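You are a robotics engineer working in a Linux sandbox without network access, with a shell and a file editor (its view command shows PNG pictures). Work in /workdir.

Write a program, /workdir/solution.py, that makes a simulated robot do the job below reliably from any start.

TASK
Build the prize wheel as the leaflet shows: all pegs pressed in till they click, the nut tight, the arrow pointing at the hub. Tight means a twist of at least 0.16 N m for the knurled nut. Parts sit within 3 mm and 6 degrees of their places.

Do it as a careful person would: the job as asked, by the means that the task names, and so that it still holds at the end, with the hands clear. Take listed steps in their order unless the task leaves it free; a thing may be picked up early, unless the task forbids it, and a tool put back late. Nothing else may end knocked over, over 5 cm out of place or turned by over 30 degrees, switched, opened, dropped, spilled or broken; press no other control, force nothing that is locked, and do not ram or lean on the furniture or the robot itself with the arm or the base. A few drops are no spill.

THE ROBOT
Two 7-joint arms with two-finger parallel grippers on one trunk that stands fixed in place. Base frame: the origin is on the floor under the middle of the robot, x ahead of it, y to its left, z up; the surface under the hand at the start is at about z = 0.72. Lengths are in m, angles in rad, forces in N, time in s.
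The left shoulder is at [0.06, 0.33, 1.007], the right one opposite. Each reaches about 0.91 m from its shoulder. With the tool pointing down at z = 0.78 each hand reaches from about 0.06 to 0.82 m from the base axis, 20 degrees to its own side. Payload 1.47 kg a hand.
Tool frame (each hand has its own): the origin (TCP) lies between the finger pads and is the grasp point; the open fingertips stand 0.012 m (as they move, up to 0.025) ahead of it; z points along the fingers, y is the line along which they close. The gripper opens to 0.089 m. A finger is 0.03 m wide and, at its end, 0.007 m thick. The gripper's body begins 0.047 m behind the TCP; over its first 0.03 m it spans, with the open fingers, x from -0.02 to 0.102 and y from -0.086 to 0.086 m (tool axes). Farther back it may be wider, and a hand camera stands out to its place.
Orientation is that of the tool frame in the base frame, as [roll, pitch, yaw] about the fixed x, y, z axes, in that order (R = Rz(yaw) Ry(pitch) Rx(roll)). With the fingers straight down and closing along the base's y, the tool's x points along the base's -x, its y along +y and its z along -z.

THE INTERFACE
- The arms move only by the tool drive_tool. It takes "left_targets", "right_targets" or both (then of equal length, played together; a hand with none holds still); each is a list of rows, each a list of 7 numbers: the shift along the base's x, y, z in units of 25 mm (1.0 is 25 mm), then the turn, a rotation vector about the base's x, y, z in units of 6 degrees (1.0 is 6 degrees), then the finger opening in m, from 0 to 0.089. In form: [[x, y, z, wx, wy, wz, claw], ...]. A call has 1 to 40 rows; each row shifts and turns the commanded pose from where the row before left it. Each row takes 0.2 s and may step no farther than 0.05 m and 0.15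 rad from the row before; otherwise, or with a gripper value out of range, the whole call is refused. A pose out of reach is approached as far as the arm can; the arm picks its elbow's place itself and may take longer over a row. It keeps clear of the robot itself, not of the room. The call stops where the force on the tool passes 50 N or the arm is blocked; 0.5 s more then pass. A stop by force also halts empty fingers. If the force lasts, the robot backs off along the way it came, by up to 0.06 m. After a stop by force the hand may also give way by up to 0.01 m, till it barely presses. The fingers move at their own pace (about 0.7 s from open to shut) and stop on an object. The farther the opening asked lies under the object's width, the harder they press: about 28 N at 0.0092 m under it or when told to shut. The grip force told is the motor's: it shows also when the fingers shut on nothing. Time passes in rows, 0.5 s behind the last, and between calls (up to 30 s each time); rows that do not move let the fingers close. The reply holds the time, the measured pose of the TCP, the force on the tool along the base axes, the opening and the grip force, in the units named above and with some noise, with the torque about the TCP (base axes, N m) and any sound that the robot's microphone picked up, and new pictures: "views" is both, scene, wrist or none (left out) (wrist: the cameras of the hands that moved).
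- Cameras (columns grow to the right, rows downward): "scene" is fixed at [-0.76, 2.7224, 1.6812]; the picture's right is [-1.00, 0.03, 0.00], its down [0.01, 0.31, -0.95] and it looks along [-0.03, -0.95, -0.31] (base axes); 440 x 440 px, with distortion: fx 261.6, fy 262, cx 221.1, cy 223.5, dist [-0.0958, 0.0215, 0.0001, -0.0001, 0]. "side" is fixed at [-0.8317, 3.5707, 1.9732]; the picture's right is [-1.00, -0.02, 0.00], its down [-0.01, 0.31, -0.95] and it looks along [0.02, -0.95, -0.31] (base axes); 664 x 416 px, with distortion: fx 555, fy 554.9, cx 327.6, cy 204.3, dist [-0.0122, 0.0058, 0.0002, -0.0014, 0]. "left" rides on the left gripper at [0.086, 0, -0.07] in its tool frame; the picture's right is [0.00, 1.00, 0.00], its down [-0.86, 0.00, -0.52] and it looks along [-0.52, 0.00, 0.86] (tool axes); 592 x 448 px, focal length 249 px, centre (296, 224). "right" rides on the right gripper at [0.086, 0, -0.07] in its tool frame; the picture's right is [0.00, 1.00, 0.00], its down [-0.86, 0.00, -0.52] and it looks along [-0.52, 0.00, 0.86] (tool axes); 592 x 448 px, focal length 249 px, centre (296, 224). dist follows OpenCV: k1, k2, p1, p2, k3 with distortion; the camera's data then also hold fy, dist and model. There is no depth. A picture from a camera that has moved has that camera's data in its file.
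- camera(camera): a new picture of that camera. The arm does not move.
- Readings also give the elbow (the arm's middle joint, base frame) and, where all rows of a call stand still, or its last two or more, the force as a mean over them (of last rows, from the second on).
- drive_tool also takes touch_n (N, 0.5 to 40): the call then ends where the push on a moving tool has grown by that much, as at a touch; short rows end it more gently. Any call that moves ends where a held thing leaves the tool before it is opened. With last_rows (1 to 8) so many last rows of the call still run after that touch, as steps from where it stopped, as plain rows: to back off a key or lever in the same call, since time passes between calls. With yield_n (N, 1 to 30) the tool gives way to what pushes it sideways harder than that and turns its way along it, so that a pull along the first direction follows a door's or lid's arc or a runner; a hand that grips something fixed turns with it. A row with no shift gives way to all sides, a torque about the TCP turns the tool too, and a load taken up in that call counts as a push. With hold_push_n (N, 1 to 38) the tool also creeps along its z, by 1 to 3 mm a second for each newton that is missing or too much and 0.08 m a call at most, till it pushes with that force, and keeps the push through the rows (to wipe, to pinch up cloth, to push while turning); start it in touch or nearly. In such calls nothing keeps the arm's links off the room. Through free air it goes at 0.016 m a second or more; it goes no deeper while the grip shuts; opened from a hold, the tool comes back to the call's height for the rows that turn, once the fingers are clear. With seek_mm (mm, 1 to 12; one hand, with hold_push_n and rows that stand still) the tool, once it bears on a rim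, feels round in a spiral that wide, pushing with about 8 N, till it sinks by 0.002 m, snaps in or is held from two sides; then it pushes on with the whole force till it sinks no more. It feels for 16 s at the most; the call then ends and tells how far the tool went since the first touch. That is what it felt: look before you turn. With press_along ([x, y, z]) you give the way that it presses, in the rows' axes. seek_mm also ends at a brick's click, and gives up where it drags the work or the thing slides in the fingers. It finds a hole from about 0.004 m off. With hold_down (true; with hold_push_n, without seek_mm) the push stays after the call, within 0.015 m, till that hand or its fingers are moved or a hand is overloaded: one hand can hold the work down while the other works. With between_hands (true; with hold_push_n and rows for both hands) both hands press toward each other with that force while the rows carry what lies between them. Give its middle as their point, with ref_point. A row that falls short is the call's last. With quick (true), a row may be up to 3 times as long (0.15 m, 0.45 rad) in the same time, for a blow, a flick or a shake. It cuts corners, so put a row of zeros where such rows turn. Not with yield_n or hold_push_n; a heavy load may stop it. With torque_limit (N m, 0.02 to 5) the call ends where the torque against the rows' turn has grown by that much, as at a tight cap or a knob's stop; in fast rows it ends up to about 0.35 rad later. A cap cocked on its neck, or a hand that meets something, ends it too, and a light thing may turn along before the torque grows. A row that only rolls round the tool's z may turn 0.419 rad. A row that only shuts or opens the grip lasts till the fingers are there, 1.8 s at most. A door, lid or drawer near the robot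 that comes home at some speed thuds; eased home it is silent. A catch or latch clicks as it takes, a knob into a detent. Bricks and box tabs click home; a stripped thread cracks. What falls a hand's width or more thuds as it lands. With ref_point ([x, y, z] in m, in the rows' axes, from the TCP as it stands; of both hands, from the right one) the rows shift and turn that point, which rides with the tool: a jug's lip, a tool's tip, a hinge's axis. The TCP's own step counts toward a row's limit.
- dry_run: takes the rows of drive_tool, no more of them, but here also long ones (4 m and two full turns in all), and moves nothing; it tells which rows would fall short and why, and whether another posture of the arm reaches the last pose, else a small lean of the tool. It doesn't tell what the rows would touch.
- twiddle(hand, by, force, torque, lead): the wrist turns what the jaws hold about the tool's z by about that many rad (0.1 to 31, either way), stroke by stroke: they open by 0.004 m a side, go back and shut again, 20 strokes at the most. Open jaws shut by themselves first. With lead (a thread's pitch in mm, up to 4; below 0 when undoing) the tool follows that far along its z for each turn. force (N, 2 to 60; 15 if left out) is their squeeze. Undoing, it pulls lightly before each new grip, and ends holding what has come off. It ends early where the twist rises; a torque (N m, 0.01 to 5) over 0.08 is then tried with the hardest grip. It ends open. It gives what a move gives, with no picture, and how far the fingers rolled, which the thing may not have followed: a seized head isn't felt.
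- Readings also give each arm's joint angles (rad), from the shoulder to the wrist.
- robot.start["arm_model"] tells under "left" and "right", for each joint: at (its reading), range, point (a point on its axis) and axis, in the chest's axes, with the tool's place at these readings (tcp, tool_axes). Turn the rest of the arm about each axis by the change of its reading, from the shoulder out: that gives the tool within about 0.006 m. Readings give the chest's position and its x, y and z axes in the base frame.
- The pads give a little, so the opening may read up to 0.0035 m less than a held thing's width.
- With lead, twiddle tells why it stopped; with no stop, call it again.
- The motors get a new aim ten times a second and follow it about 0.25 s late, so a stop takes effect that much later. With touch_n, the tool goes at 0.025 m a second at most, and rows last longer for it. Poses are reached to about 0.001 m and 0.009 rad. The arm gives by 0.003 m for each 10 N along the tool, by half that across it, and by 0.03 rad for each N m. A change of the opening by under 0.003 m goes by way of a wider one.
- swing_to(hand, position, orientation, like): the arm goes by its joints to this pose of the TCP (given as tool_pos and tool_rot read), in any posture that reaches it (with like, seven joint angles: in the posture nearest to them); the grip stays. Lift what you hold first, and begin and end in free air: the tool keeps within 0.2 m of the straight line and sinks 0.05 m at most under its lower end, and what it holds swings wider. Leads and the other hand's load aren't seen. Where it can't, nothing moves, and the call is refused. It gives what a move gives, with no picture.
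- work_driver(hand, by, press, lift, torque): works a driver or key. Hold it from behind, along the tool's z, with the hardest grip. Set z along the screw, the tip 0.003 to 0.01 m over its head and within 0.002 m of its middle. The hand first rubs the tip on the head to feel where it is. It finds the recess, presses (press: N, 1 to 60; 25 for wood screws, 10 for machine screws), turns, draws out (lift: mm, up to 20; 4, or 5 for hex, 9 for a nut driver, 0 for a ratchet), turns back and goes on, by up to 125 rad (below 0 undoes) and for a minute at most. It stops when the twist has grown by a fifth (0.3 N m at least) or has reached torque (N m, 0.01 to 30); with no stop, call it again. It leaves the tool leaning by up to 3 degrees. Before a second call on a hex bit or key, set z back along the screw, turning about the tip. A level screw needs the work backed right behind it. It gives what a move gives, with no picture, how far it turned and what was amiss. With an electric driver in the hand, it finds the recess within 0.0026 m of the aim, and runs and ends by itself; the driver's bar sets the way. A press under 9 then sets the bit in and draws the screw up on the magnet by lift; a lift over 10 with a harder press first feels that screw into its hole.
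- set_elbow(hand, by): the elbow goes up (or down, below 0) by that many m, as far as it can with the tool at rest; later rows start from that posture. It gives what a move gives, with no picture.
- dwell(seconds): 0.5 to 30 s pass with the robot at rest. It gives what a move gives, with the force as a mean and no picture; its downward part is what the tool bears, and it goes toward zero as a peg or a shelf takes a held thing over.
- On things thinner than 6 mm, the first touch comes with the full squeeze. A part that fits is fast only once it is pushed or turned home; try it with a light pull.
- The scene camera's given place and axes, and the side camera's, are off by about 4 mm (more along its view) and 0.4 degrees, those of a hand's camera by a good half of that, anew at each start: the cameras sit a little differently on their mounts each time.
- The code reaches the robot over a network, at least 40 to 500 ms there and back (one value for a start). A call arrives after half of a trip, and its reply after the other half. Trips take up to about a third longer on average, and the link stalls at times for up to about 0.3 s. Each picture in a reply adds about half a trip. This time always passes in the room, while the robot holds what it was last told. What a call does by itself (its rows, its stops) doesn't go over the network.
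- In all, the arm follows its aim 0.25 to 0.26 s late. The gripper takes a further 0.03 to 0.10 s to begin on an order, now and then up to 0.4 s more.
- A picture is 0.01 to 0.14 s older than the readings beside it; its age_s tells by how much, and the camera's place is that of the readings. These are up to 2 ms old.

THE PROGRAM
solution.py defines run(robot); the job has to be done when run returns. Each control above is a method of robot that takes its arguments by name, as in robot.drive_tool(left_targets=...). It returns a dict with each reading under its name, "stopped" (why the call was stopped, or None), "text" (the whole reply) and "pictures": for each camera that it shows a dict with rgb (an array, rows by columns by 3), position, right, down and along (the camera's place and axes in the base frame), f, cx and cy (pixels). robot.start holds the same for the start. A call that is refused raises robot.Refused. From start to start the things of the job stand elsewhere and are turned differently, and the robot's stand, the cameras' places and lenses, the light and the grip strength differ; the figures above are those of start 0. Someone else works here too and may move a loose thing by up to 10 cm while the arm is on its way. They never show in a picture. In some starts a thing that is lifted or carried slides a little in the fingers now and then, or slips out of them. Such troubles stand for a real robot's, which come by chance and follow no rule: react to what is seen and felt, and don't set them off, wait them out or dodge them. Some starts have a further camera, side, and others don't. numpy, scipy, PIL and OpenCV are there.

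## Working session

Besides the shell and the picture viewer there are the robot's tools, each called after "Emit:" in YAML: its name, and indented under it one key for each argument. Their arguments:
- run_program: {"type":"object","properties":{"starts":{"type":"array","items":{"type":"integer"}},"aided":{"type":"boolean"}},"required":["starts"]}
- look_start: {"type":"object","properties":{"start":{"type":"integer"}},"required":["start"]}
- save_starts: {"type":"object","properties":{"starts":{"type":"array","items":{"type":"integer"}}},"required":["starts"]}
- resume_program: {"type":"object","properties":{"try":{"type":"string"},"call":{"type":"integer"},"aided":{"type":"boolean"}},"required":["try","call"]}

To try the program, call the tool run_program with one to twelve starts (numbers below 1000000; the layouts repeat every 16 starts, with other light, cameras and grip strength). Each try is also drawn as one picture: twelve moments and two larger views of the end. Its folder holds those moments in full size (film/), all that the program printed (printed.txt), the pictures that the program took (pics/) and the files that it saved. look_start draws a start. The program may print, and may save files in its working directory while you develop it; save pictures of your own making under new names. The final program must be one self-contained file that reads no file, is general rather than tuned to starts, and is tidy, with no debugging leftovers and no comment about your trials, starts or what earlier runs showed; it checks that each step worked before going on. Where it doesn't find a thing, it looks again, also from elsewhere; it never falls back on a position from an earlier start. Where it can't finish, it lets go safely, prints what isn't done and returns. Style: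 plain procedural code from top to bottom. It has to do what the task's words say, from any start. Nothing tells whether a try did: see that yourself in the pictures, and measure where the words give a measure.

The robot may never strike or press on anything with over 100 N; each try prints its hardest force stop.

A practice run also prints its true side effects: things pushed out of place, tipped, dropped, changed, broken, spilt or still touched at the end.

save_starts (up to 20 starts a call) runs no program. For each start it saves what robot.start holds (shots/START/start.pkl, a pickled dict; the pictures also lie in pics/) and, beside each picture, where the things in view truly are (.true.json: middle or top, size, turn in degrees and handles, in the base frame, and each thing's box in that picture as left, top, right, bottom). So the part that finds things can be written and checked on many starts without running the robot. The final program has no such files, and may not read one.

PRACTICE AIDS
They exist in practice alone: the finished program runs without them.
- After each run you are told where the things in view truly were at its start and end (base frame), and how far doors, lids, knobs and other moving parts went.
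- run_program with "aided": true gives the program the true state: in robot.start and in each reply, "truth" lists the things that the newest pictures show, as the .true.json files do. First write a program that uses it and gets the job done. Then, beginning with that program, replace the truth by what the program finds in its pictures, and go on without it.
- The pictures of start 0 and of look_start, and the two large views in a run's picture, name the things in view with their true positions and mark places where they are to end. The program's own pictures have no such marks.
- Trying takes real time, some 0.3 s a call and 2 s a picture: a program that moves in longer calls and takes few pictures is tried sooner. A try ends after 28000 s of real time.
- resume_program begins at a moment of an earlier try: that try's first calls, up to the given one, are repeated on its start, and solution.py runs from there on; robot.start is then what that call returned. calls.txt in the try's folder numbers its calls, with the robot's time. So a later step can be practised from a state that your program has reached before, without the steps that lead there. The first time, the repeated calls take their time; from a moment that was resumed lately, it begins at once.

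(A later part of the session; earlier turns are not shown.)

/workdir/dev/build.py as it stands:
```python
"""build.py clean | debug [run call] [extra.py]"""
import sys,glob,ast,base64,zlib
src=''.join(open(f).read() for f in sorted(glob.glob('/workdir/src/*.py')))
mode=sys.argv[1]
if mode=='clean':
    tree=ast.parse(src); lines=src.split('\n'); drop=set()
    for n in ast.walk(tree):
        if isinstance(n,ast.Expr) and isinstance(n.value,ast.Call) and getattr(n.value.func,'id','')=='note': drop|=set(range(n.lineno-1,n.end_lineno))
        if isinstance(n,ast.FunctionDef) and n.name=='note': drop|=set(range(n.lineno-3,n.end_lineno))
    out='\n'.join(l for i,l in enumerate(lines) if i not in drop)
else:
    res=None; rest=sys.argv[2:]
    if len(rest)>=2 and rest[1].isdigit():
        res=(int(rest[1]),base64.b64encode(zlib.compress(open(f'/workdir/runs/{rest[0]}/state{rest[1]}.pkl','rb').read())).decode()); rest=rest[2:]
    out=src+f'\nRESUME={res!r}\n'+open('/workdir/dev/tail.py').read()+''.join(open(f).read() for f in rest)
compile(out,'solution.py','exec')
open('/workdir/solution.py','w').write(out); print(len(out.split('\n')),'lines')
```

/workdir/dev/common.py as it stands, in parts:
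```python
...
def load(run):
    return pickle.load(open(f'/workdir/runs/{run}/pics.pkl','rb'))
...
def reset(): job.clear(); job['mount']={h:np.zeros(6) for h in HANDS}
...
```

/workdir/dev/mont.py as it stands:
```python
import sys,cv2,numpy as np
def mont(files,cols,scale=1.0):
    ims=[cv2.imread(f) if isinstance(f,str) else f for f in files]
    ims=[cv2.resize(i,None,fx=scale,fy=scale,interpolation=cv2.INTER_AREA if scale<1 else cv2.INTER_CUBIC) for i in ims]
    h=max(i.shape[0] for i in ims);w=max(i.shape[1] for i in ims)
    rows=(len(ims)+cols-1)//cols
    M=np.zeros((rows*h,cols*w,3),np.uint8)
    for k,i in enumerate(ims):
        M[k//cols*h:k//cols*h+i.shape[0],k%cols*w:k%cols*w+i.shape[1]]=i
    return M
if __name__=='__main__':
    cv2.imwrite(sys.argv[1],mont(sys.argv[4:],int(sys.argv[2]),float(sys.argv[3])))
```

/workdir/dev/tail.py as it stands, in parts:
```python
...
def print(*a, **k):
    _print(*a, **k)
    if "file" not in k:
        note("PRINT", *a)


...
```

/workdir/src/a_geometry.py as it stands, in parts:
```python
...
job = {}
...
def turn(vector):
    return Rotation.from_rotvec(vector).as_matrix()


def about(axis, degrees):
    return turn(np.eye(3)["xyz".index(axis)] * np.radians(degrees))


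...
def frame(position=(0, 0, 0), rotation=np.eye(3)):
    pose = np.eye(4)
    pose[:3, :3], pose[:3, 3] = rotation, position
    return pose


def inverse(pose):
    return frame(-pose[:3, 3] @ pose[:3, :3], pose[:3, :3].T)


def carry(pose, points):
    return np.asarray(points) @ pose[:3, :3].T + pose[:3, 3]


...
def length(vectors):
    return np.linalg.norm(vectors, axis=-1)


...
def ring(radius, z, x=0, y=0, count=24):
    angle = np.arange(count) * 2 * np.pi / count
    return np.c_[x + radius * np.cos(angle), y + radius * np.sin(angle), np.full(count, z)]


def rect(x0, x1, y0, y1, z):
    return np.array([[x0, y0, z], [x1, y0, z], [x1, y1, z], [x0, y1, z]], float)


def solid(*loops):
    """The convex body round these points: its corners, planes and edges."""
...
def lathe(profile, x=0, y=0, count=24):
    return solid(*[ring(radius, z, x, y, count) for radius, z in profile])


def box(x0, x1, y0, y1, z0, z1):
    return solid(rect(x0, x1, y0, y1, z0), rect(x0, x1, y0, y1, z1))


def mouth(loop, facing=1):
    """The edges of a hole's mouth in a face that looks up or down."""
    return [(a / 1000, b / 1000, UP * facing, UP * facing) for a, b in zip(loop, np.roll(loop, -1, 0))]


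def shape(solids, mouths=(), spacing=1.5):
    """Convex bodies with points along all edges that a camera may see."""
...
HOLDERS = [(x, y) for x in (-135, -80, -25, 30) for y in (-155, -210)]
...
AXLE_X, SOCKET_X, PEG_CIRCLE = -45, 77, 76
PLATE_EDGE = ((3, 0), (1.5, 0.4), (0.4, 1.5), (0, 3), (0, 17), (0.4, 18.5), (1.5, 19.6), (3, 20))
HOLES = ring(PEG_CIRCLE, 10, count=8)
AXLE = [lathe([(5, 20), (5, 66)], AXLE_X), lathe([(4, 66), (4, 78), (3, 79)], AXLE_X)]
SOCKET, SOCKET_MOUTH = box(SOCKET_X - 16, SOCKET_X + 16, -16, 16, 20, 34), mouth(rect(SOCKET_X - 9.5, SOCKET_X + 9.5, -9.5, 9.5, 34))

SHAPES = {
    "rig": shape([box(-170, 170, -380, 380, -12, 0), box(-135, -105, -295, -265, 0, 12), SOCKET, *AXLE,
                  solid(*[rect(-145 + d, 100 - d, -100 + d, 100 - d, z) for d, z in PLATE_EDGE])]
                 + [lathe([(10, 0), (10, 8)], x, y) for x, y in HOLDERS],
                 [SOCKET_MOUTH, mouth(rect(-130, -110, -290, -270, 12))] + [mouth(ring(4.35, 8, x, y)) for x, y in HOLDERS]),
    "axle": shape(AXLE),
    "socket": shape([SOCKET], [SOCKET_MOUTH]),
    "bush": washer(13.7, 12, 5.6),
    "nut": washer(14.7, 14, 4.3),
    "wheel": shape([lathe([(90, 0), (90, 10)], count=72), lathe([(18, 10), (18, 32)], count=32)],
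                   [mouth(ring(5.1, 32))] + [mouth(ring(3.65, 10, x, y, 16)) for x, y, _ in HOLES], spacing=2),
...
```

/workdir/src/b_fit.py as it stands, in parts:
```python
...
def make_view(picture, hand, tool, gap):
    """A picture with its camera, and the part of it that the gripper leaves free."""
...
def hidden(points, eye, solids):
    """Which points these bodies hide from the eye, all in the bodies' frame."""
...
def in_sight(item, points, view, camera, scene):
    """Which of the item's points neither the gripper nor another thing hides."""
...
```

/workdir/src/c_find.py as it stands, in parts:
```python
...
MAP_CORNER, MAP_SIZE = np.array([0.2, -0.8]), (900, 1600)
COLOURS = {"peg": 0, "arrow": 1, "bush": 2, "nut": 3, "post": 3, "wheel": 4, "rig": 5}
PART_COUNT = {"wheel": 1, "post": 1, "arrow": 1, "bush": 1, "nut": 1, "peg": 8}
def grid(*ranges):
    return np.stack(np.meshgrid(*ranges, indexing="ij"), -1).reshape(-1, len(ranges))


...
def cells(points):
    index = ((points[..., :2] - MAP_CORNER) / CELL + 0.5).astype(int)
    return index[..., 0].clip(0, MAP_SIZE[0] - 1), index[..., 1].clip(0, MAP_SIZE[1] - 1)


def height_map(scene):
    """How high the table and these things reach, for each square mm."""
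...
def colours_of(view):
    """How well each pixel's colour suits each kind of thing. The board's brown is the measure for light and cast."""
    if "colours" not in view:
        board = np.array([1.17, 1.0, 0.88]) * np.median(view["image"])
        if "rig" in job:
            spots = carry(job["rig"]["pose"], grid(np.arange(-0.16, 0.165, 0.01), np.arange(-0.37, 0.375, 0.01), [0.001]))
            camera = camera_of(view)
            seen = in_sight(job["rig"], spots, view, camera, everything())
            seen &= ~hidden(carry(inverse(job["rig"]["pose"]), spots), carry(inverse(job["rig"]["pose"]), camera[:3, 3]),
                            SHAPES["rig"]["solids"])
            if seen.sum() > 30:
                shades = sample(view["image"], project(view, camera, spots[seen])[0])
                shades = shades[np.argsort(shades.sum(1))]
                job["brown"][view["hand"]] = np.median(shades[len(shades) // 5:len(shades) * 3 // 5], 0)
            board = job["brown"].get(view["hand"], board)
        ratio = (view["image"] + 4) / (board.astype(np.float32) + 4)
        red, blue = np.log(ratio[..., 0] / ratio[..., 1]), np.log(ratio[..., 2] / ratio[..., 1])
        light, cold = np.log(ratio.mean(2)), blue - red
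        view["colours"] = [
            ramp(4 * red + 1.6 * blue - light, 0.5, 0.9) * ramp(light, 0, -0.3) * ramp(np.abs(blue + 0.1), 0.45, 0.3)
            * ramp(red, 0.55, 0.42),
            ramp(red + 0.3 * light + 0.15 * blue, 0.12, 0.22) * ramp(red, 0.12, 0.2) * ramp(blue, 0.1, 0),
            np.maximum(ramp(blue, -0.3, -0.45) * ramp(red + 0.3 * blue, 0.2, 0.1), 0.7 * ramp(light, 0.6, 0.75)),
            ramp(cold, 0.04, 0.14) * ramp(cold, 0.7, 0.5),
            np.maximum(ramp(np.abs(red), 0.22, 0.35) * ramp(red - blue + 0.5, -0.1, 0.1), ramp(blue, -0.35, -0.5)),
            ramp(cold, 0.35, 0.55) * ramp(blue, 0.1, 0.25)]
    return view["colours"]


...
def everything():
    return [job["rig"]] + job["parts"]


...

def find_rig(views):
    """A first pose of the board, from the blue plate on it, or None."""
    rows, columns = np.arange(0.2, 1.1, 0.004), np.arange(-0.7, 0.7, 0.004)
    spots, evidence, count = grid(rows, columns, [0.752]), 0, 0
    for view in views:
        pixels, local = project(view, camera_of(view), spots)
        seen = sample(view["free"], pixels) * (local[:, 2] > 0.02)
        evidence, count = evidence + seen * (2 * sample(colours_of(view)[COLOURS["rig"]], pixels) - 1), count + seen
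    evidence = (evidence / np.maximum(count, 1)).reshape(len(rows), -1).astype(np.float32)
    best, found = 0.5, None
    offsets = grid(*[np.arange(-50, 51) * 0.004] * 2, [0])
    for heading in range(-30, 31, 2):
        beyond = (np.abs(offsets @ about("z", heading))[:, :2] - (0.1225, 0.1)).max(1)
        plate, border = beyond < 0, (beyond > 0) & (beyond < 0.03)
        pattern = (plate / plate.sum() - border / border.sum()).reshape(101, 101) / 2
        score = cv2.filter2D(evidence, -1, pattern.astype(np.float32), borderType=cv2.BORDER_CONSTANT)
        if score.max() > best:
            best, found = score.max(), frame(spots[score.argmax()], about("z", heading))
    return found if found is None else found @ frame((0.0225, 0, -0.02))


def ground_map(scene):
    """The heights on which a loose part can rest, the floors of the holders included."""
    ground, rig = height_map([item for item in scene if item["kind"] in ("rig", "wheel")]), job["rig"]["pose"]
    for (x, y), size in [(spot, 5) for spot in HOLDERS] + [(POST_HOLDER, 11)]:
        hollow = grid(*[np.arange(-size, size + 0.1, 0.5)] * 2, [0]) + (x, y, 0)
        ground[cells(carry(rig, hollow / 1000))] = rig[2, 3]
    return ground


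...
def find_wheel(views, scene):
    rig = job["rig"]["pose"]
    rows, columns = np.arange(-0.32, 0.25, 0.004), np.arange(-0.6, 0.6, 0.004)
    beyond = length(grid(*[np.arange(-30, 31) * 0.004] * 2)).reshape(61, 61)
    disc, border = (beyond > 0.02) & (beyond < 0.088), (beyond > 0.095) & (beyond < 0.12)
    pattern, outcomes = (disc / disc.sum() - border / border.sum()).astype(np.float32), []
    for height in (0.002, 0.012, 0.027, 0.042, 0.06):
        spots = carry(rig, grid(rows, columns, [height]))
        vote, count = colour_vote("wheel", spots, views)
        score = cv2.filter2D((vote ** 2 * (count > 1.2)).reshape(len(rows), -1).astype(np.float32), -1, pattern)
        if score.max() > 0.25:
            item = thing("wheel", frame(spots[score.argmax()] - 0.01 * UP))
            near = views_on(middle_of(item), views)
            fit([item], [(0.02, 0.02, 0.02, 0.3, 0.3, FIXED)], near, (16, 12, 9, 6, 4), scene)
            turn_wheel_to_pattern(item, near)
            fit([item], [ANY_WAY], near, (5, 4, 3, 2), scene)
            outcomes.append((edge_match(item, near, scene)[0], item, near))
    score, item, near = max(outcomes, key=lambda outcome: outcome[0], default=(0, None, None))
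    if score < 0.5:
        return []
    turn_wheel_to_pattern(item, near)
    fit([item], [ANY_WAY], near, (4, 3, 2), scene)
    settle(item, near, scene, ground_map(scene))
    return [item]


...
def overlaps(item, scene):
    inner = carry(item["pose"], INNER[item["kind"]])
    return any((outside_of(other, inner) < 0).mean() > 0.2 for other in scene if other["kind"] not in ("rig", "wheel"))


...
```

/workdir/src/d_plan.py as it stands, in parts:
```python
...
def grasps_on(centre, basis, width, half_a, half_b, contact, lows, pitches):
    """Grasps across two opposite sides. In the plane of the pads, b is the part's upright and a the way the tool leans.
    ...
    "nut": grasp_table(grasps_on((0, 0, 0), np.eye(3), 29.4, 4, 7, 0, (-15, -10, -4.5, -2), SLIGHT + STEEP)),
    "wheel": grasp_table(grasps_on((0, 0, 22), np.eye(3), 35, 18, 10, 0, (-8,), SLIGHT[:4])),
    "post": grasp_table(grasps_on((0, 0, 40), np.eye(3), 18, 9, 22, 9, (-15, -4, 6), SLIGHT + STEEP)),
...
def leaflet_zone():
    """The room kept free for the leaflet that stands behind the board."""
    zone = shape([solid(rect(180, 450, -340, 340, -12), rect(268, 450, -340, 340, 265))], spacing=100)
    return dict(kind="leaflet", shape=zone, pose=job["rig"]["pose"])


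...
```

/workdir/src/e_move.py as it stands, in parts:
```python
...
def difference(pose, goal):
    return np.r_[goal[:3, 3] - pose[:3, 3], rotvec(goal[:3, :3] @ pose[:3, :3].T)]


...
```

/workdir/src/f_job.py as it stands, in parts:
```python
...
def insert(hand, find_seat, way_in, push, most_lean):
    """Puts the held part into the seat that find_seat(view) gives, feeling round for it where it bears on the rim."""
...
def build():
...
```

```bash
cd /workdir && cat >> dev/common.py <<'EOF'
def records(run):
    out=[]
    with open(f'/workdir/runs/{run}/record.pkl','rb') as f:
        while True:
            try: out.append(pickle.load(f))
            except (EOFError,pickle.UnpicklingError): return out
def unslim(r):
    return r if not isinstance(r,dict) else dict(r,pictures={k:dict(p,rgb=cv2.imdecode(p['rgb'],1)) for k,p in r['pictures'].items()})
def rec_views(run,wanted=None):
    """{call number: view}"""
    V={}; n=-1; last=None
    for name,a,r in records(run):
        if not isinstance(r,dict): continue
        n+=1
        if name!='camera': last=r; continue
        if wanted is None or n in wanted:
            h=a['camera']; P=unslim(r)['pictures'][h]
            V[n]=dict(make_view(P,h,frame(last[h+'_tool_pos'],Rotation.from_euler('xyz',last[h+'_tool_rot']).as_matrix()),last[h+'_finger_gap']),rgb=P['rgb'],truth=r.get('truth'),name=n)
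    return V
def load_state(run,n):
    reset(); job.update(pickle.load(open(f'/workdir/runs/{run}/state{n}.pkl','rb')))
    for i in everything(): i['shape']=SHAPES[i['kind']]
EOF
cat > /tmp/a.py <<'EOF'
import sys; sys.path.insert(0,'/workdir/dev')
from common import *
load_state('011_start1',61)
V=rec_views('011_start1',range(20,400))
for n,v in V.items():
    print(n,[(t['name'][-5:],t['centre'],t['tilt'],t['yaw']) for t in v['truth'] if t['name'] in('brass bush','prize wheel base','numbered wheel')])
cv2.imwrite('/workdir/dev/m1.png',mont([V[n]['rgb'][:,:,::-1] for n in(35,61,74,98)],2))
EOF
python /tmp/a.py; grep -n 'slide' runs/011_start1/log.txt | awk '{print $2}' | tr '\n' ' ' | head -c 1500
```

```text
21 [(' bush', [0.756, 0.228, 0.738], 0, 21.0), ('wheel', [0.55, 0.275, 0.748], 0, -90.0), (' base', [0.588, 0.04, 0.771], 0, -90.0)]
24 [(' bush', [0.756, 0.228, 0.738], 0, 21.0), ('wheel', [0.55, 0.275, 0.748], 0, -90.0), (' base', [0.588, 0.04, 0.771], 0, -90.0)]
35 [(' bush', [0.566, 0.039, 0.831], 0, 51.0), ('wheel', [0.55, 0.275, 0.748], 0, -90.0), (' base', [0.588, 0.04, 0.771], 0, -90.0)]
61 [(' bush', [0.565, 0.04, 0.758], 0, 50.0), ('wheel', [0.55, 0.275, 0.748], 0, -90.0), (' base', [0.588, 0.04, 0.771], 0, -90.0)]
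64 [(' bush', [0.565, 0.04, 0.758], 0, 50.0), ('wheel', [0.55, 0.275, 0.748], 0, -90.0), (' base', [0.588, 0.04, 0.771], 0, -90.0)]
74 [(' bush', [0.565, 0.04, 0.758], 0, 50.0), ('wheel', [0.566, 0.041, 0.842], 0, -90.0), (' base', [0.588, 0.04, 0.771], 0, -90.0)]
98 [(' bush', [0.561, 0.042, 0.758], 0, 50.0), ('wheel', [0.563, 0.041, 0.839], 3, -83.0), (' base', [0.584, 0.042, 0.771], 0, -90.0)]
100 [(' bush', [0.561, 0.042, 0.758], 0, 50.0), ('wheel', [0.566, 0.041, 0.841], 1, -83.0), (' base', [0.584, 0.042, 0.771], 0, -90.0)]
187 [(' bush', [0.561, 0.042, 0.758], 0, 50.0), ('wheel', [0.565, 0.039, 0.84], 0, -84.0), (' base', [0.584, 0.042, 0.771], 0, -90.0)]
317 [(' bush', [0.561, 0.042, 0.758], 0, 50.0), ('wheel', [0.596, 0.239, 0.748], 0, -84.0), (' base', [0.584, 0.042, 0.771], 0, -90.0)]
319 [(' bush', [0.561, 0.042, 0.758], 0, 50.0), ('wheel', [0.596, 0.239, 0.748], 0, -84.0), (' base', [0.584, 0.042, 0.771], 0, -90.0)]
321 [(' bush', [0.561, 0.042, 0.758], 0, 50.0), ('wheel', [0.596, 0.239, 0.748], 0, -84.0), (' base', [0.584, 0.042, 0.771], 0, -90.0)]
323 [(' bush', [0.561, 0.042, 0.758], 0, 50.0), ('wheel', [0.596, 0.239, 0.748], 0, -84.0), (' base', [0.584, 0.042, 0.771], 0, -90.0)]
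325 [(' bush', [0.561, 0.042, 0.758], 0, 50.0), ('wheel', [0.596, 0.239, 0.748], 0, -84.0), (' base', [0.584, 0.042, 0.771], 0, -90.0)]
334 [(' bush', [0.561, 0.042, 0.758], 0, 50.0), ('wheel', [0.566, 0.041, 0.841], 0, -90.0), (' base', [0.584, 0.042, 0.771], 0, -90.0)]
351 [(' bush', [0.561, 0.042, 0.758], 0, 50.0), ('wheel', [0.565, 0.04, 0.838], 0, -83.0), (' base', [0.584, 0.042, 0.771], 0, -90.0)]
61.3 59.3 56.6 54.7 46.1 36.1 27.5 18.4 10.0 1.1 0.0 0.0 -0.1 48.2 46.7 44.8 43.5 35.0 25.5 21.8 20.5 20.0 18.9 48.9 46.5 46.2 46.2 48.7 46.2 46.1 46.2 48.9 47.2 46.0 46.1 48.1 46.0 46.0 48.8 48.4 46.1 46.1 48.6 47.1 46.1 46.2 47.8 47.1 46.2 46.2 48.9 46.9 46.1 46.1 48.9 47.0 46.0 46.0 47.5 46.0 46.1 46.1 48.8 46.9 46.0 46.0 47.8 46.0 46.0 49.2 46.4 46.1 46.1 49.2 46.1 45.9 45.9 48.4 46.8 46.1 46.1 48.2 45.9 45.8 48.7 46.4 46.1 46.1 48.9 46.3 46.5 46.5 48.8 46.3 46.0 46.1 47.8 45.9 46.0 46.0 48.7 46.8 46.0 46.0 48.0 47.5 46.1 46.1 48.1 46.0 46.0 46.1 48.4 47.1 45.9 45.8 48.9 46.5 46.1 46.0 48.0 46.0 46.1 46.1 47.9 46.5 46.0 46.0 48.8 46.5 46.0 46.0 48.4 46.5 46.0 46.0 47.6 45.8 45.8 49.1 48.2 45.9 46.1 48.0 46.0 46.1 46.0 48.5 46.7 45.8 45.8 48.5 46.8 46.0 46.0 48.2 45.9 45.9 46.0 49.4 47.0 46.4 46.3 46.2 49.0 46.3 46.2 46.2 48.6 47.0 46.3 46.1 48.8 47.2 46.1 46.2 49.0 46.2 46.2 46.3 48.8 46.8 46.2 46.2 46.2 48.6 48.1 46.2 46.2 46.2 47.6 46.2 46.3 46.2 46.2 47.5 46.7 46.7 46.7 48.0 46.9 46.9 49.2 46.5 46.7 46.7 48.9 47.6 46.9 46.7 48.1 46.9 46.9 48.3 46.8 46.7 49.4 46.7 46.7 49.1 47.6 46.9 46.9 48.7 46.6 46.8 46.8 48.3 47.0 47.0 48.7 46.7 46.7 49.1 47.3 46.6 46.5 49.2 47.0 46.7 46.8 49.1 47.2 46.8 46.6 48.6 46.7 46.7 48.8 46.9 46.8 46.8 48.1 46.8 46.8 47.7 46.8 46.9 48.7 46.9 46.5 46.6 48.4 46.8 46.2 46.3 48.2 46.6 46.3 46.3 48.2 46.4 46.3 46.4 49.3 47.7 46.4 46.5 46.4 48.4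 46.9 46.5 46.5 49.5 46.7 46.5 46.5 48.7 46.8 46.4 46.4 49.6 47.7 46.7 46.6 46.2 49.2 47.6 46.5 46.5 48.
```

View /workdir/dev/m1.png

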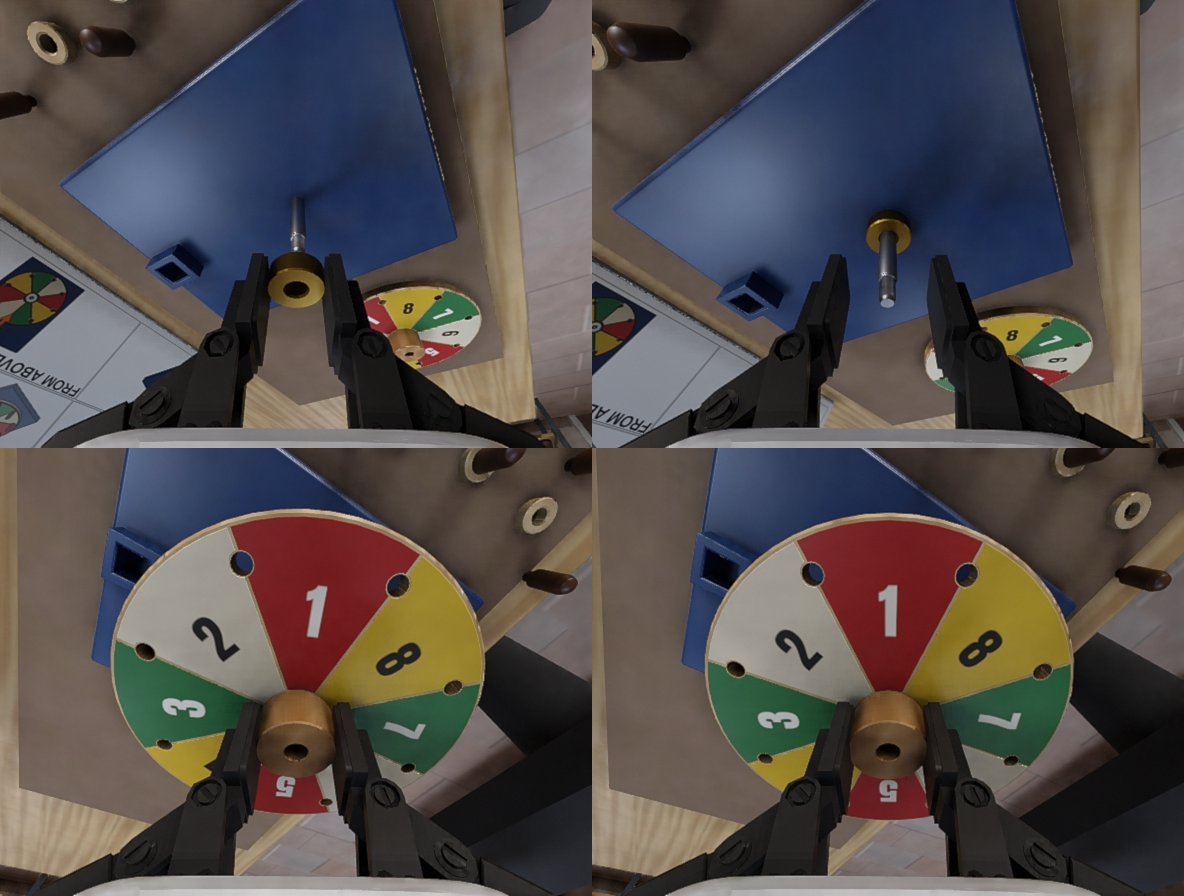

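```bash
cd /workdir && cat > /tmp/a.py <<'EOF'
import sys; sys.path.insert(0,'/workdir/dev')
from common import *
R=[r for r in records('011_start1') if isinstance(r[2],dict)]
h='left'; cmd=None
def P(r): return frame(r[h+'_tool_pos'],Rotation.from_euler('xyz',r[h+'_tool_rot']).as_matrix())
for n,(name,a,r) in enumerate(R[:100]):
    if name=='camera': continue
    if name=='swing_to' and a['hand']==h: cmd=frame(a['position'],Rotation.from_euler('xyz',a['orientation']).as_matrix())
    if name=='drive_tool' and h+'_targets' in a and cmd is not None:
        rows=np.array(a[h+'_targets'])
        for q in rows: cmd=frame(cmd[:3,3]+q[:3]*.025,turn(q[3:6]*np.radians(6))@cmd[:3,:3])
        d=difference(cmd,P(r)); j=np.array(r[h+'_joint angles'])
        if n>=22 and n<92: print(n,'step',(rows[:,:3].sum(0)*25).round(1),(rows[:,3:6].sum(0)*6).round(1),'err',(d[:3]*1000).round(1),np.degrees(d[3:]).round(2),'dq',((j-jl)*1000).round().astype(int))
        jl=j
print(R[25][2]['text'])
EOF
python /tmp/a.py
```

```text
22 step [ 233.2   37.1 -146.1] [-0.5  0.6 -9.7] err [-1.3  1.1 -0.3] [ 0.05  0.11 -0.08] dq [ -35  932  -57 -984 -126   54 -290]
23 step [ 4.3 -2.1  0.7] [-0.   0.1 -0.1] err [-1.   0.6 -0.7] [ 0.01  0.14 -0.14] dq [  7  24  -2 -47   2  21   0]
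25 step [ -0.    0.5 -11.6] [ 0.  -0.   0.1] err [-1.5  0.5 -1.2] [-0.04  0.17 -0.09] dq [  0  16  -2   9  -4 -21   2]
26 step [  0.5   0.2 -15.2] [ 0.  -0.  -0.1] err [ 0.7  0.2 -0.9] [-0.02  0.1  -0.15] dq [  2  35  -2 -21  -3 -16   0]
27 step [-2.1  0.3 -6.3] [-0.   0.1  0.1] err [ 1.5  1.7 -0.4] [-0.01  0.02 -0.09] dq [ -3   2   0  14  -2 -15   2]
28 step [-0.8 -1.4 -0.4] [-0.   0.1 -0.1] err [ 1.   0.2 -0.1] [ 0.   -0.05 -0.15] dq [ 3 -4  0  8 -2 -6  5]
29 step [ 0.6  1.5 -0.3] [-0.   0.1  0.1] err [ 1.6 -0.1  0.4] [-0.04 -0.15 -0.1 ] dq [ 0  4  0 -8  2  6 -3]
30 step [-0.6  0.4 -0.5] [ 0.   0.1 -0. ] err [ 0.9 -0.2 -0.2] [-0.03 -0.22 -0.05] dq [-2 -4  0 10 -2 -7  1]
31 step [0.7 0.1 0.6] [-0.   0.1 -0.1] err [ 0.8 -0.4  0.4] [ 0.01  0.12 -0.09] dq [  2   9   2 -23   4  21  -3]
32 step [0. 0. 0.] [0. 0. 0.] err [ 0.6 -0.2 -0.2] [-0.04  0.22 -0.09] dq [ 0  2  0 -1 -2  1  0]
33 step [-190.  -188.7   93. ] [ 0.   0.  29.7] err [ 0.4 -2.4  0.9] [-0.11 -0.12 -0.01] dq [ 360 -555  -26  658   63  -61  907]
34 step [ 0.2  2.1 -1.1] [-0.   0.3 -0.1] err [ 0.7 -2.9  0.2] [-0.02  0.16  0.11] dq [-6  7  2 -7  5  9 -8]
36 step [0. 0. 0.] [0. 0. 0.] err [ 0.8 -2.9  0.4] [-0.02  0.16  0.11] dq [0 0 0 0 0 0 1]
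37 step [-0.7  0.2 -5. ] [ 0.2 -0.4 -0.1] err [ 0.6 -0.8  0.5] [-0.26  0.08  0.2 ] dq [  0  -6  -4  24  -7 -28   4]
38 step [-0.  -1.6 -5. ] [ 0.2  0.1 -0.1] err [ 1.1 -0.8  1.2] [-0.06 -0.04 -0.21] dq [  7  13  -2  -7 -10  -2   2]
39 step [-0.3 -0.4 -2.8] [-0.2  0.1  0.4] err [ 0.5 -1.1 -0.7] [ 0.14 -0.16 -0.11] dq [ 2  5 -1  4  0 -8 12]
40 step [0.4 0.2 1.9] [-0.2  0.1 -0.1] err [ 0.3 -1.6  0.4] [-0.17  0.22 -0.11] dq [ -9   0   7  -7  12   8 -14]
41 step [ 0.2  0.4 -1. ] [ 0.3 -0.4  0. ] err [ 0.9 -1.1  0.6] [ 0.04  0.1  -0.01] dq [  7   0  -7   3 -12  -3  12]
42 step [-0.4 -0.3 -0.2] [-0.2  0.1 -0.1] err [-0.  -0.9 -0.1] [0.27 0.03 0.1 ] dq [ 0 -4  1  5  0 -4  0]
43 step [ 0.7 -0.2  0.7] [-0.2  0.1 -0.1] err [ 0.5 -0.8  0.8] [-0.02 -0.01  0.19] dq [-5 -1  4  0  7 -3 -7]
44 step [-0.3 -0.1 -0.8] [ 0.3  0.  -0.1] err [ 0.6 -0.5  1.6] [-0.3  -0.05  0.28] dq [0 0 0 0 0 0 0]
45 step [-0.2 -0.4 -2. ] [ 0.2  0.  -0.1] err [ 1.1 -0.9  1.6] [ 0.01 -0.16 -0.17] dq [ 5  7 -2 -5 -9  3  0]
46 step [-0.4  0.4 -2. ] [-0.1  0.1  0.2] err [ 0.3 -1.5  0.9] [ 0.19 -0.13  0.11] dq [ 2  1 -2  5  0 -5 11]
47 step [ 0.8  0.5 -2. ] [-0.2  0.  -0.1] err [ 0.7 -0.1  1. ] [-0.11 -0.14  0.16] dq [ -7   2   2   6   3 -10  -9]
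48 step [-0.1 -0.4 -9. ] [ 0.1  0.  -0.1] err [1.3 0.2 1.4] [-0.32 -0.18  0.21] dq [ -2  14  -2   7  -1 -21   2]
49 step [-0.2 -0.3 -9. ] [ 0.2  0.  -0.1] err [ 1.1 -0.6  0.4] [ 0.03 -0.1   0.18] dq [  7  21  -3  -6 -11  -7  10]
50 step [-0.5 -0.  -9. ] [-0.1 -0.  -0. ] err [ 1.5 -0.3  0.8] [ 0.2  -0.15  0.29] dq [  2  12  -2   9  -5 -25   5]
51 step [-0.1 -0.1 -9. ] [-0.2  0.  -0.1] err [ 1.2 -0.6  0.7] [ 0.1  -0.02  0.07] dq [ -3  16   2   4  -2 -19  -3]
52 step [-0.   0.2 -9. ] [-0.  -0.1  0.1] err [ 1.3 -0.8  1.3] [ 0.15 -0.1  -0.05] dq [  3  12  -4   5  -7 -19   7]
53 step [-0.   0.3 -9. ] [-0.   0.   0.1] err [ 1.2 -0.8  1.4] [ 0.08 -0.06 -0.27] dq [ -2  18  -1   2  -3 -18   0]
54 step [ 0.1 -0.1 -2. ] [ 0.  -0.   0.2] err [ 1.3 -1.   2.3] [ 0.05 -0.05  0.12] dq [ 2  3 -2 -2  2 -1  9]
55 step [-0.  0. -2.] [ 0.  -0.  -0.2] err [ 1.4 -1.   4.3] [ 0.03 -0.03  0.23] dq [0 0 2 0 0 0 0]
56 step [-0.2  0.  -2. ] [ 0.  -0.  -0.1] err [ 1.7 -1.   6.2] [-0.   -0.02 -0.04] dq [-2  0  0  0 -2 -2 -7]
57 step [-0.9  0.5  4. ] [0. 0. 0.] err [ 2.4 -1.4  2.3] [-0.12 -0.22 -0.17] dq [ 0 -3  1  5  0 -5  0]
58 step [ 0.1 -0.2  1.2] [0. 0. 0.] err [ 1.8 -0.9  1. ] [-0.06 -0.12 -0.16] dq [-1  0  0  2  0  0  0]
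59 step [0. 0. 0.] [0. 0. 0.] err [ 0.7  0.2 -0.3] [-0.06 -0.12 -0.16] dq [ 0 -2  0  7  0 -4  0]
60 step [ 0.   0.  40.1] [0. 0. 0.] err [ 0.8 -1.8  0.8] [-0.06 -0.12 -0.16] dq [ -9 -68  16 -21  16  87 -13]
62 step [-12.4 237.2  -6.6] [-4.4  0.1 60.5] err [ 0.3 -1.6 -1.2] [-0.18  0.1  -0.03] dq [-196 -243 -265  403  253 -172  452]
63 step [ 0.5 -0.2  2. ] [ 0.3 -0.2 -0.1] err [ 0.8 -1.8 -0.8] [0.16 0.19 0.09] dq [  7  -2  -4  -5 -14   7  13]
65 step [ -0.6   0.6 -12.4] [-0.3 -0.1 -0.1] err [ 0.3 -1.2 -0.1] [-0.08 -0.18  0.12] dq [-10  16   7  19  15 -48 -16]
66 step [  0.5  -0.6 -25.7] [ 0.2  0.4 -0. ] err [ 0.6 -0.7  0.7] [-0.28 -0.06  0.21] dq [ -7  63   9  -5  11 -47  -7]
67 step [-0.3 -0.5 -6.8] [ 0.2 -0.1 -0.1] err [ 1.4 -0.5  0.2] [0.06 0.03 0.24] dq [  7  17  -3   0  -9 -17  10]
68 step [-0.8 -0.2  0.5] [-0.3 -0.1 -0. ] err [ 0.1 -1.3  0.1] [-0.14  0.02 -0.19] dq [ -7  -7   6   8   9  -4 -17]
69 step [1.3 0.8 0.1] [0.2 0.  0.4] err [ 1.2 -0.5  0.1] [-0.38 -0.01 -0.1 ] dq [-4  6 -1 -8  2  4  3]
70 step [-1.1 -0.8  0. ] [ 0.2  0.  -0.1] err [ 1.  -0.3  0.1] [-0.08 -0.08 -0.07] dq [ 11  -2  -5   5 -13  -2  14]
71 step [0. 0. 0.] [0. 0. 0.] err [ 1.  -0.4  0.2] [-0.14  0.02 -0.12] dq [-2  0  0 -2  0  2  0]
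72 step [  15.5 -235.    93. ] [-0.   0.  -0.2] err [ 2.6 -2.  -0.8] [-0.08 -0.08  0.05] dq [ 278   92  139 -462  -87  370  470]
73 step [-1.6  1.6  1. ] [-0.1  0.1 -0.2] err [ 2.3 -1.1 -0.2] [ 0.02 -0.02  0.27] dq [ -2 -10   0  12   0  -2  -2]
75 step [0. 0. 0.] [0. 0. 0.] err [ 2.4 -1.3 -0.1] [-0.08 -0.08  0.27] dq [0 0 0 0 0 0 0]
76 step [-0.2 -0.5 -5. ] [ 0.1  0.2 -0.3] err [ 1.6 -2.2  0.5] [-0.16 -0.25  0.03] dq [  0   5   2   5  -2 -10  -5]
77 step [ 0.6  0.6 -5. ] [0.1 0.2 0.2] err [ 0.8 -2.   0.3] [-0.12  0.19 -0.1 ] dq [-2 12  2 -5  4  3 -4]
78 step [ 0.8  0.  -3. ] [-0.  -0.4  0.1] err [ 0.8 -1.1 -0.1] [-0.1   0.08 -0.29] dq [  0   0  -2  12  -4 -19   2]
79 step [ 0.1 -0.8  0.3] [-0.   0.1  0.2] err [ 0.6 -1.1  0.1] [-0.08 -0.04  0.04] dq [ 2  0 -2 -3  0  2 11]
80 step [ 0.2 -0.1 -0.2] [-0.   0.1 -0.3] err [ 1.4 -0.9 -0.4] [-0.12 -0.04 -0.09] dq [-2  6  2 -6  0  1 -9]
81 step [-0.6 -0.1  0.5] [0.  0.  0.1] err [ 0.8 -0.8 -0.4] [-0.17 -0.04 -0.22] dq [ 2 -6  0  6  0 -1  0]
82 step [ 0.3 -0.1  0. ] [0.  0.  0.1] err [ 1.6 -1.8 -0.3] [-0.18 -0.1   0.17] dq [ 2  6  0 -7  0  3  9]
83 step [-0.6  0.7 -0.1] [ 0.   0.1 -0.4] err [ 1.3 -1.4 -0.7] [-0.19 -0.16  0.04] dq [-4 -4  0  8 -1 -3 -9]
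84 step [ 0.2 -0.2 -2. ] [0.  0.  0.1] err [ 0.8 -1.1 -0.2] [-0.19 -0.2  -0.04] dq [ 0  2  0  0  0 -4  0]
85 step [ 0.5 -0.3 -2. ] [0.  0.  0.1] err [ 0.3 -0.7 -0.1] [-0.1  -0.18 -0.12] dq [ 0  2  0  2  0 -3  0]
86 step [ 0.4 -0.5 -2. ] [-0.1  0.   0.1] err [ 1.2 -0.2  0.6] [-0.14 -0.24 -0.19] dq [ 0  5  0 -3  0 -2  0]
87 step [-0.2 -0.1 -9. ] [0.  0.  0.1] err [ 0.8 -0.8  1.1] [-0.08 -0.17  0.01] dq [  2  12   0   8   0 -19   7]
88 step [-0. -0. -9.] [-0.  -0.  -0.1] err [ 0.8 -1.3  0.6] [-0.03  0.07  0.22] dq [ -2  18   0  -1   0 -14   2]
89 step [-0.3  0.2 -9. ] [-0.  -0.2 -0.2] err [ 1.8 -2.2  5.9] [-0.12  0.22 -0.13] dq [ -3   8   5  -2   0  -7 -11]
90 step [-1.   0.5 -2. ] [ 0.  -0.2  0.1] err [ 2.4 -2.6  6.6] [-0.32 -0.14 -0.1 ] dq [  1  -3  -2  14  -2 -18   7]
91 step [-0.7  0.4 -2. ] [0.1 0.2 0. ] err [ 3.  -2.8  8.1] [-0.6  -0.51 -0.2 ] dq [ 0 -4  0  7  0 -8 -2]
time_s: 62.3
left_tool_pos: [0.7547, 0.2267, 0.7809]
left_tool_rot: [3.142, 0.069, -2.614]
left_wrist_force: [-1.3, -0.2, -0.9]
left_wrist_torque: [-0.01, -0.04, 0.01]
left_finger_gap: 0.0391
left_finger_force: 0.1
left_joint angles: [0.059, 1.014, 0.178, 1.065, -0.229, 1.028, -2.351]
left_elbow: [0.3326, 0.305, 1.117]
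right_tool_pos: [0.4784, -0.564, 0.9465]
right_tool_rot: [3.14, 0.0, -0.351]
right_wrist_force: [-0.1, -0.5, -0.5]
right_wrist_torque: [-0.01, -0.01, 0.0]
right_finger_gap: 0.0887
right_finger_force: 0.1
right_joint angles: [-0.602, 0.052, 0.096, 2.04, -0.009, 1.049, -0.154]
right_elbow: [0.117, -0.3642, 1.2961]
left joints allow a turn about the tool's z of: [0.873, -5.76]
chest position: [0.0001, 0.0002, 1.0069]
chest axes: [[1.0, 0.0, 0.0], [0.0, 1.0, 0.0], [0.0, 0.0, 1.0]]
```

```bash
cd /workdir && cat > /tmp/a.py <<'EOF'
import sys; sys.path.insert(0,'/workdir/dev')
from common import *
R=[r for r in records('011_start1') if isinstance(r[2],dict) and r[0]=='drive_tool' and 'left_targets' in r[1]]
h='left'
free=[r for _,a,r in R if length(np.array(r[h+'_wrist_force'])-(0,0,-1.8))<1.8]
p=np.array([r[h+'_tool_pos'] for r in free])*1000; J=np.degrees([r[h+'_joint angles'] for r in free]); print(len(p))
for k in range(3):
    per=np.arange(0.45,3,0.01); a=[abs(np.exp(2j*np.pi*p[:,k]/q).mean()) for q in per]; i=np.argsort(a)[::-1][:3]; print('pos',k,per[i],np.array(a)[i])
for k in range(7):
    per=np.arange(0.07,0.6,0.0005); a=[abs(np.exp(2j*np.pi*J[:,k]/q).mean()) for q in per]; i=np.argsort(a)[::-1][:3]; print('j',k,per[i],np.array(a)[i])
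# short-run residual statistics
rows=[]
def P(r): return frame(r[h+'_tool_pos'],Rotation.from_euler('xyz',r[h+'_tool_rot']).as_matrix())
for (_,a0,r0),(_,a,r) in zip(R,R[1:]):
    q=np.array(a[h+'_targets']).sum(0)
    if len(a[h+'_targets'])==1 and max(length(np.array(x[h+'_wrist_force'])-(0,0,-1.8)) for x in(r0,r))<1.8 and length(q[:3])<.3:
        d=difference(P(r0),P(r)); rows.append(np.r_[q[:3]*25,q[3:6]*6,d[:3]*1000,np.degrees(d[3:])])
rows=np.array(rows); print(len(rows),'std of miss',(rows[:,6:]-rows[:,:6]).std(0))
import matplotlib; matplotlib.use('Agg')
EOF
python /tmp/a.py 2>&1 | tail -15
cat >> /tmp/a.py <<'EOF'
EOF
sed -i '/import matplotlib/d' /tmp/a.py; cat >> /tmp/a.py <<'EOF'
im=np.full((500,1500,3),255,np.uint8)
for k in range(6):
    s=50 if k<3 else 150; ox,oy=250+500*(k%3),125+250*(k//3)
    cv2.line(im,(ox-120,oy+120),(ox+120,oy-120),(200,200,200))
    for r in rows:
        if abs(r[k]*s)<240 and abs(r[6+k]*s)<124: cv2.circle(im,(int(ox+r[k]*s),int(oy-r[6+k]*s)),1,(0,0,0),-1)
cv2.imwrite('/workdir/dev/m1.png',im)
EOF
python /tmp/a.py >/dev/null
```

```text
pos 1 [2.97 2.94 0.7 ] [0.0856 0.0846 0.0833]
pos 2 [2.04 2.09 2.1 ] [0.0792 0.078  0.0774]
j 0 [0.1    0.134  0.1345] [0.5619 0.4894 0.4577]
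j 1 [0.1    0.134  0.1345] [0.5409 0.5334 0.5213]
j 2 [0.1    0.134  0.1345] [0.5392 0.4843 0.4228]
j 3 [0.1    0.134  0.1345] [0.5688 0.5642 0.5056]
j 4 [0.1    0.1345 0.134 ] [0.5288 0.5088 0.5026]
j 5 [0.1    0.134  0.1345] [0.5166 0.5005 0.4616]
j 6 [0.1    0.135  0.1365] [0.5422 0.3858 0.315 ]
952 std of miss [0.583  0.579  0.6055 0.1866 0.1787 0.1959]
Traceback (most recent call last):
  File "/tmp/a.py", line 19, in <module>
    import matplotlib; matplotlib.use('Agg')
    ^^^^^^^^^^^^^^^^^
ModuleNotFoundError: No module named 'matplotlib'
```

View /workdir/dev/m1.png

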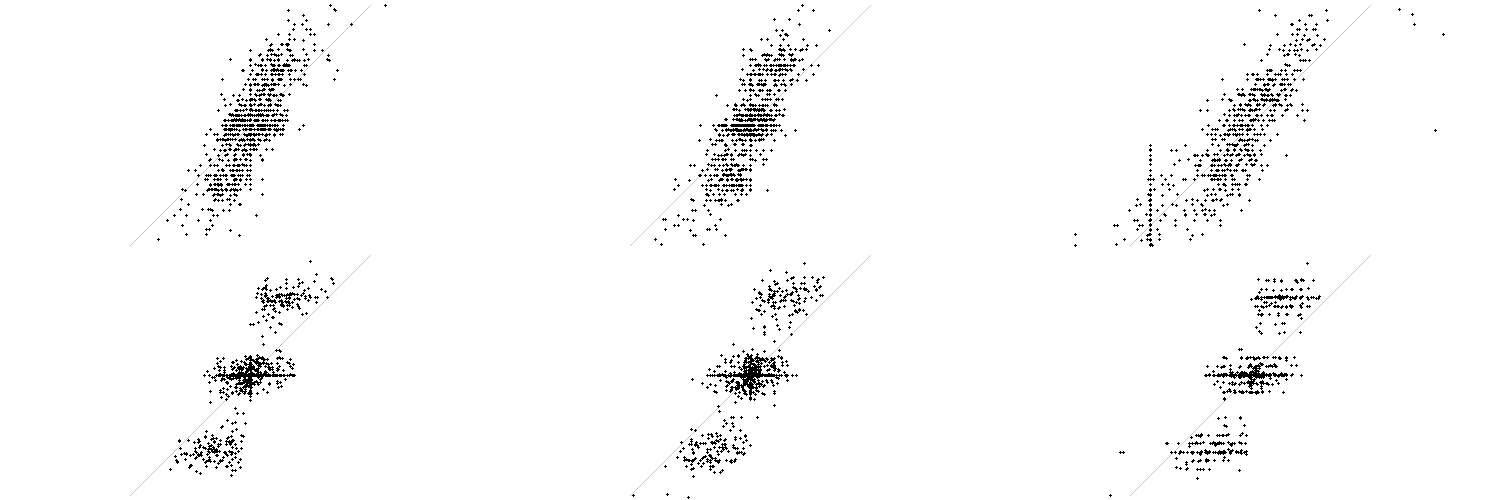

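```bash
cd /workdir
python - <<'EOF'
import re
def edit(p,*pairs):
    s=open(p).read()
    for a,b in pairs:
        assert a in s,(p,a)
        s=s.replace(a,b)
    open(p,'w').write(s)
s=open('src/a_geometry.py').read()
i=s.index('AXLE = [lathe'); j=s.index('    "bush": washer')
s=s[:i]+'''
SHAPES = {
    "board": shape([box(-170, 170, -380, 380, -12, 0), box(-135, -105, -295, -265, 0, 12)]
                   + [lathe([(10, 0), (10, 8)], x, y) for x, y in HOLDERS],
                   [mouth(rect(-130, -110, -290, -270, 12))] + [mouth(ring(4.35, 8, x, y)) for x, y in HOLDERS]),
    "base": shape([solid(*[rect(-145 + d, 100 - d, -100 + d, 100 - d, z) for d, z in PLATE_EDGE]),
                   lathe([(5, 20), (5, 66)], AXLE_X), lathe([(4, 66), (4, 78), (3, 79)], AXLE_X),
                   box(SOCKET_X - 16, SOCKET_X + 16, -16, 16, 20, 34)],
                  [mouth(rect(SOCKET_X - 9.5, SOCKET_X + 9.5, -9.5, 9.5, 34))]),
'''+s[j:]
s+='''

def excerpt(item, point, radius):
    """The item with only those of its edges that lie near this point, seen from above."""
    near = length((carry(item["pose"], item["shape"]["points"]) - point)[:, :2]) < radius
    edges = {key: item["shape"][key][near] for key in ("points", "runs", "one", "other", "sharp")}
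    return dict(item, shape=dict(item["shape"], **edges))
'''
open('src/a_geometry.py','w').write(s)
edit('src/c_find.py',
 ('"wheel": 4, "rig": 5}','"wheel": 4, "base": 5}\nLARGE = ("board", "base", "wheel")'),
 ('''            seen = in_sight(job["rig"], spots, view, camera, everything())
            seen &= ~hidden(carry(inverse(job["rig"]["pose"]), spots), carry(inverse(job["rig"]["pose"]), camera[:3, 3]),
                            SHAPES["rig"]["solids"])
''','''            seen = in_sight(job["rig"], spots, view, camera, everything())
'''),
 ('if "rig" in job:','if "board" in job:'),
 ('return [job["rig"]] + job["parts"]','return [job["board"], job["base"]] + job["parts"]'),
 ('''def find_rig(views):
    """A first pose of the board, from the blue plate on it, or None."""''','''def find_base(views):
    """A rough pose of the base, from its blue plate, or None."""'''),
 ('COLOURS["rig"]','COLOURS["base"]'),
 ('''    ground, rig = height_map([item for item in scene if item["kind"] in ("rig", "wheel")]), job["rig"]["pose"]''','''    ground, board = height_map([item for item in scene if item["kind"] in LARGE]), job["board"]["pose"]'''),
 ('ground[cells(carry(rig, hollow / 1000))] = rig[2, 3]','ground[cells(carry(board, hollow / 1000))] = board[2, 3]'),
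 ('''    rig = job["rig"]["pose"]
''',''),
 ('carry(rig, grid(rows, columns, [height]))','carry(job["board"]["pose"], grid(rows, columns, [height]))'),
 ('not in ("rig", "wheel")','not in LARGE'),
 ('job["rig"]','job["board"]'))
s=open('src/d_plan.py').read()
s=s.replace('job["rig"]','job["board"]'); s=re.sub(r'\brig\b','board',s)
s=s.replace('grasps_on((0, 0, 22), np.eye(3), 35,','grasps_on((0, 0, 22), about("z", 7.5), 35,')
open('src/d_plan.py','w').write(s)
EOF
grep -n 'rig\b' src/[a-e]*.py
```

```text
(no output)
```

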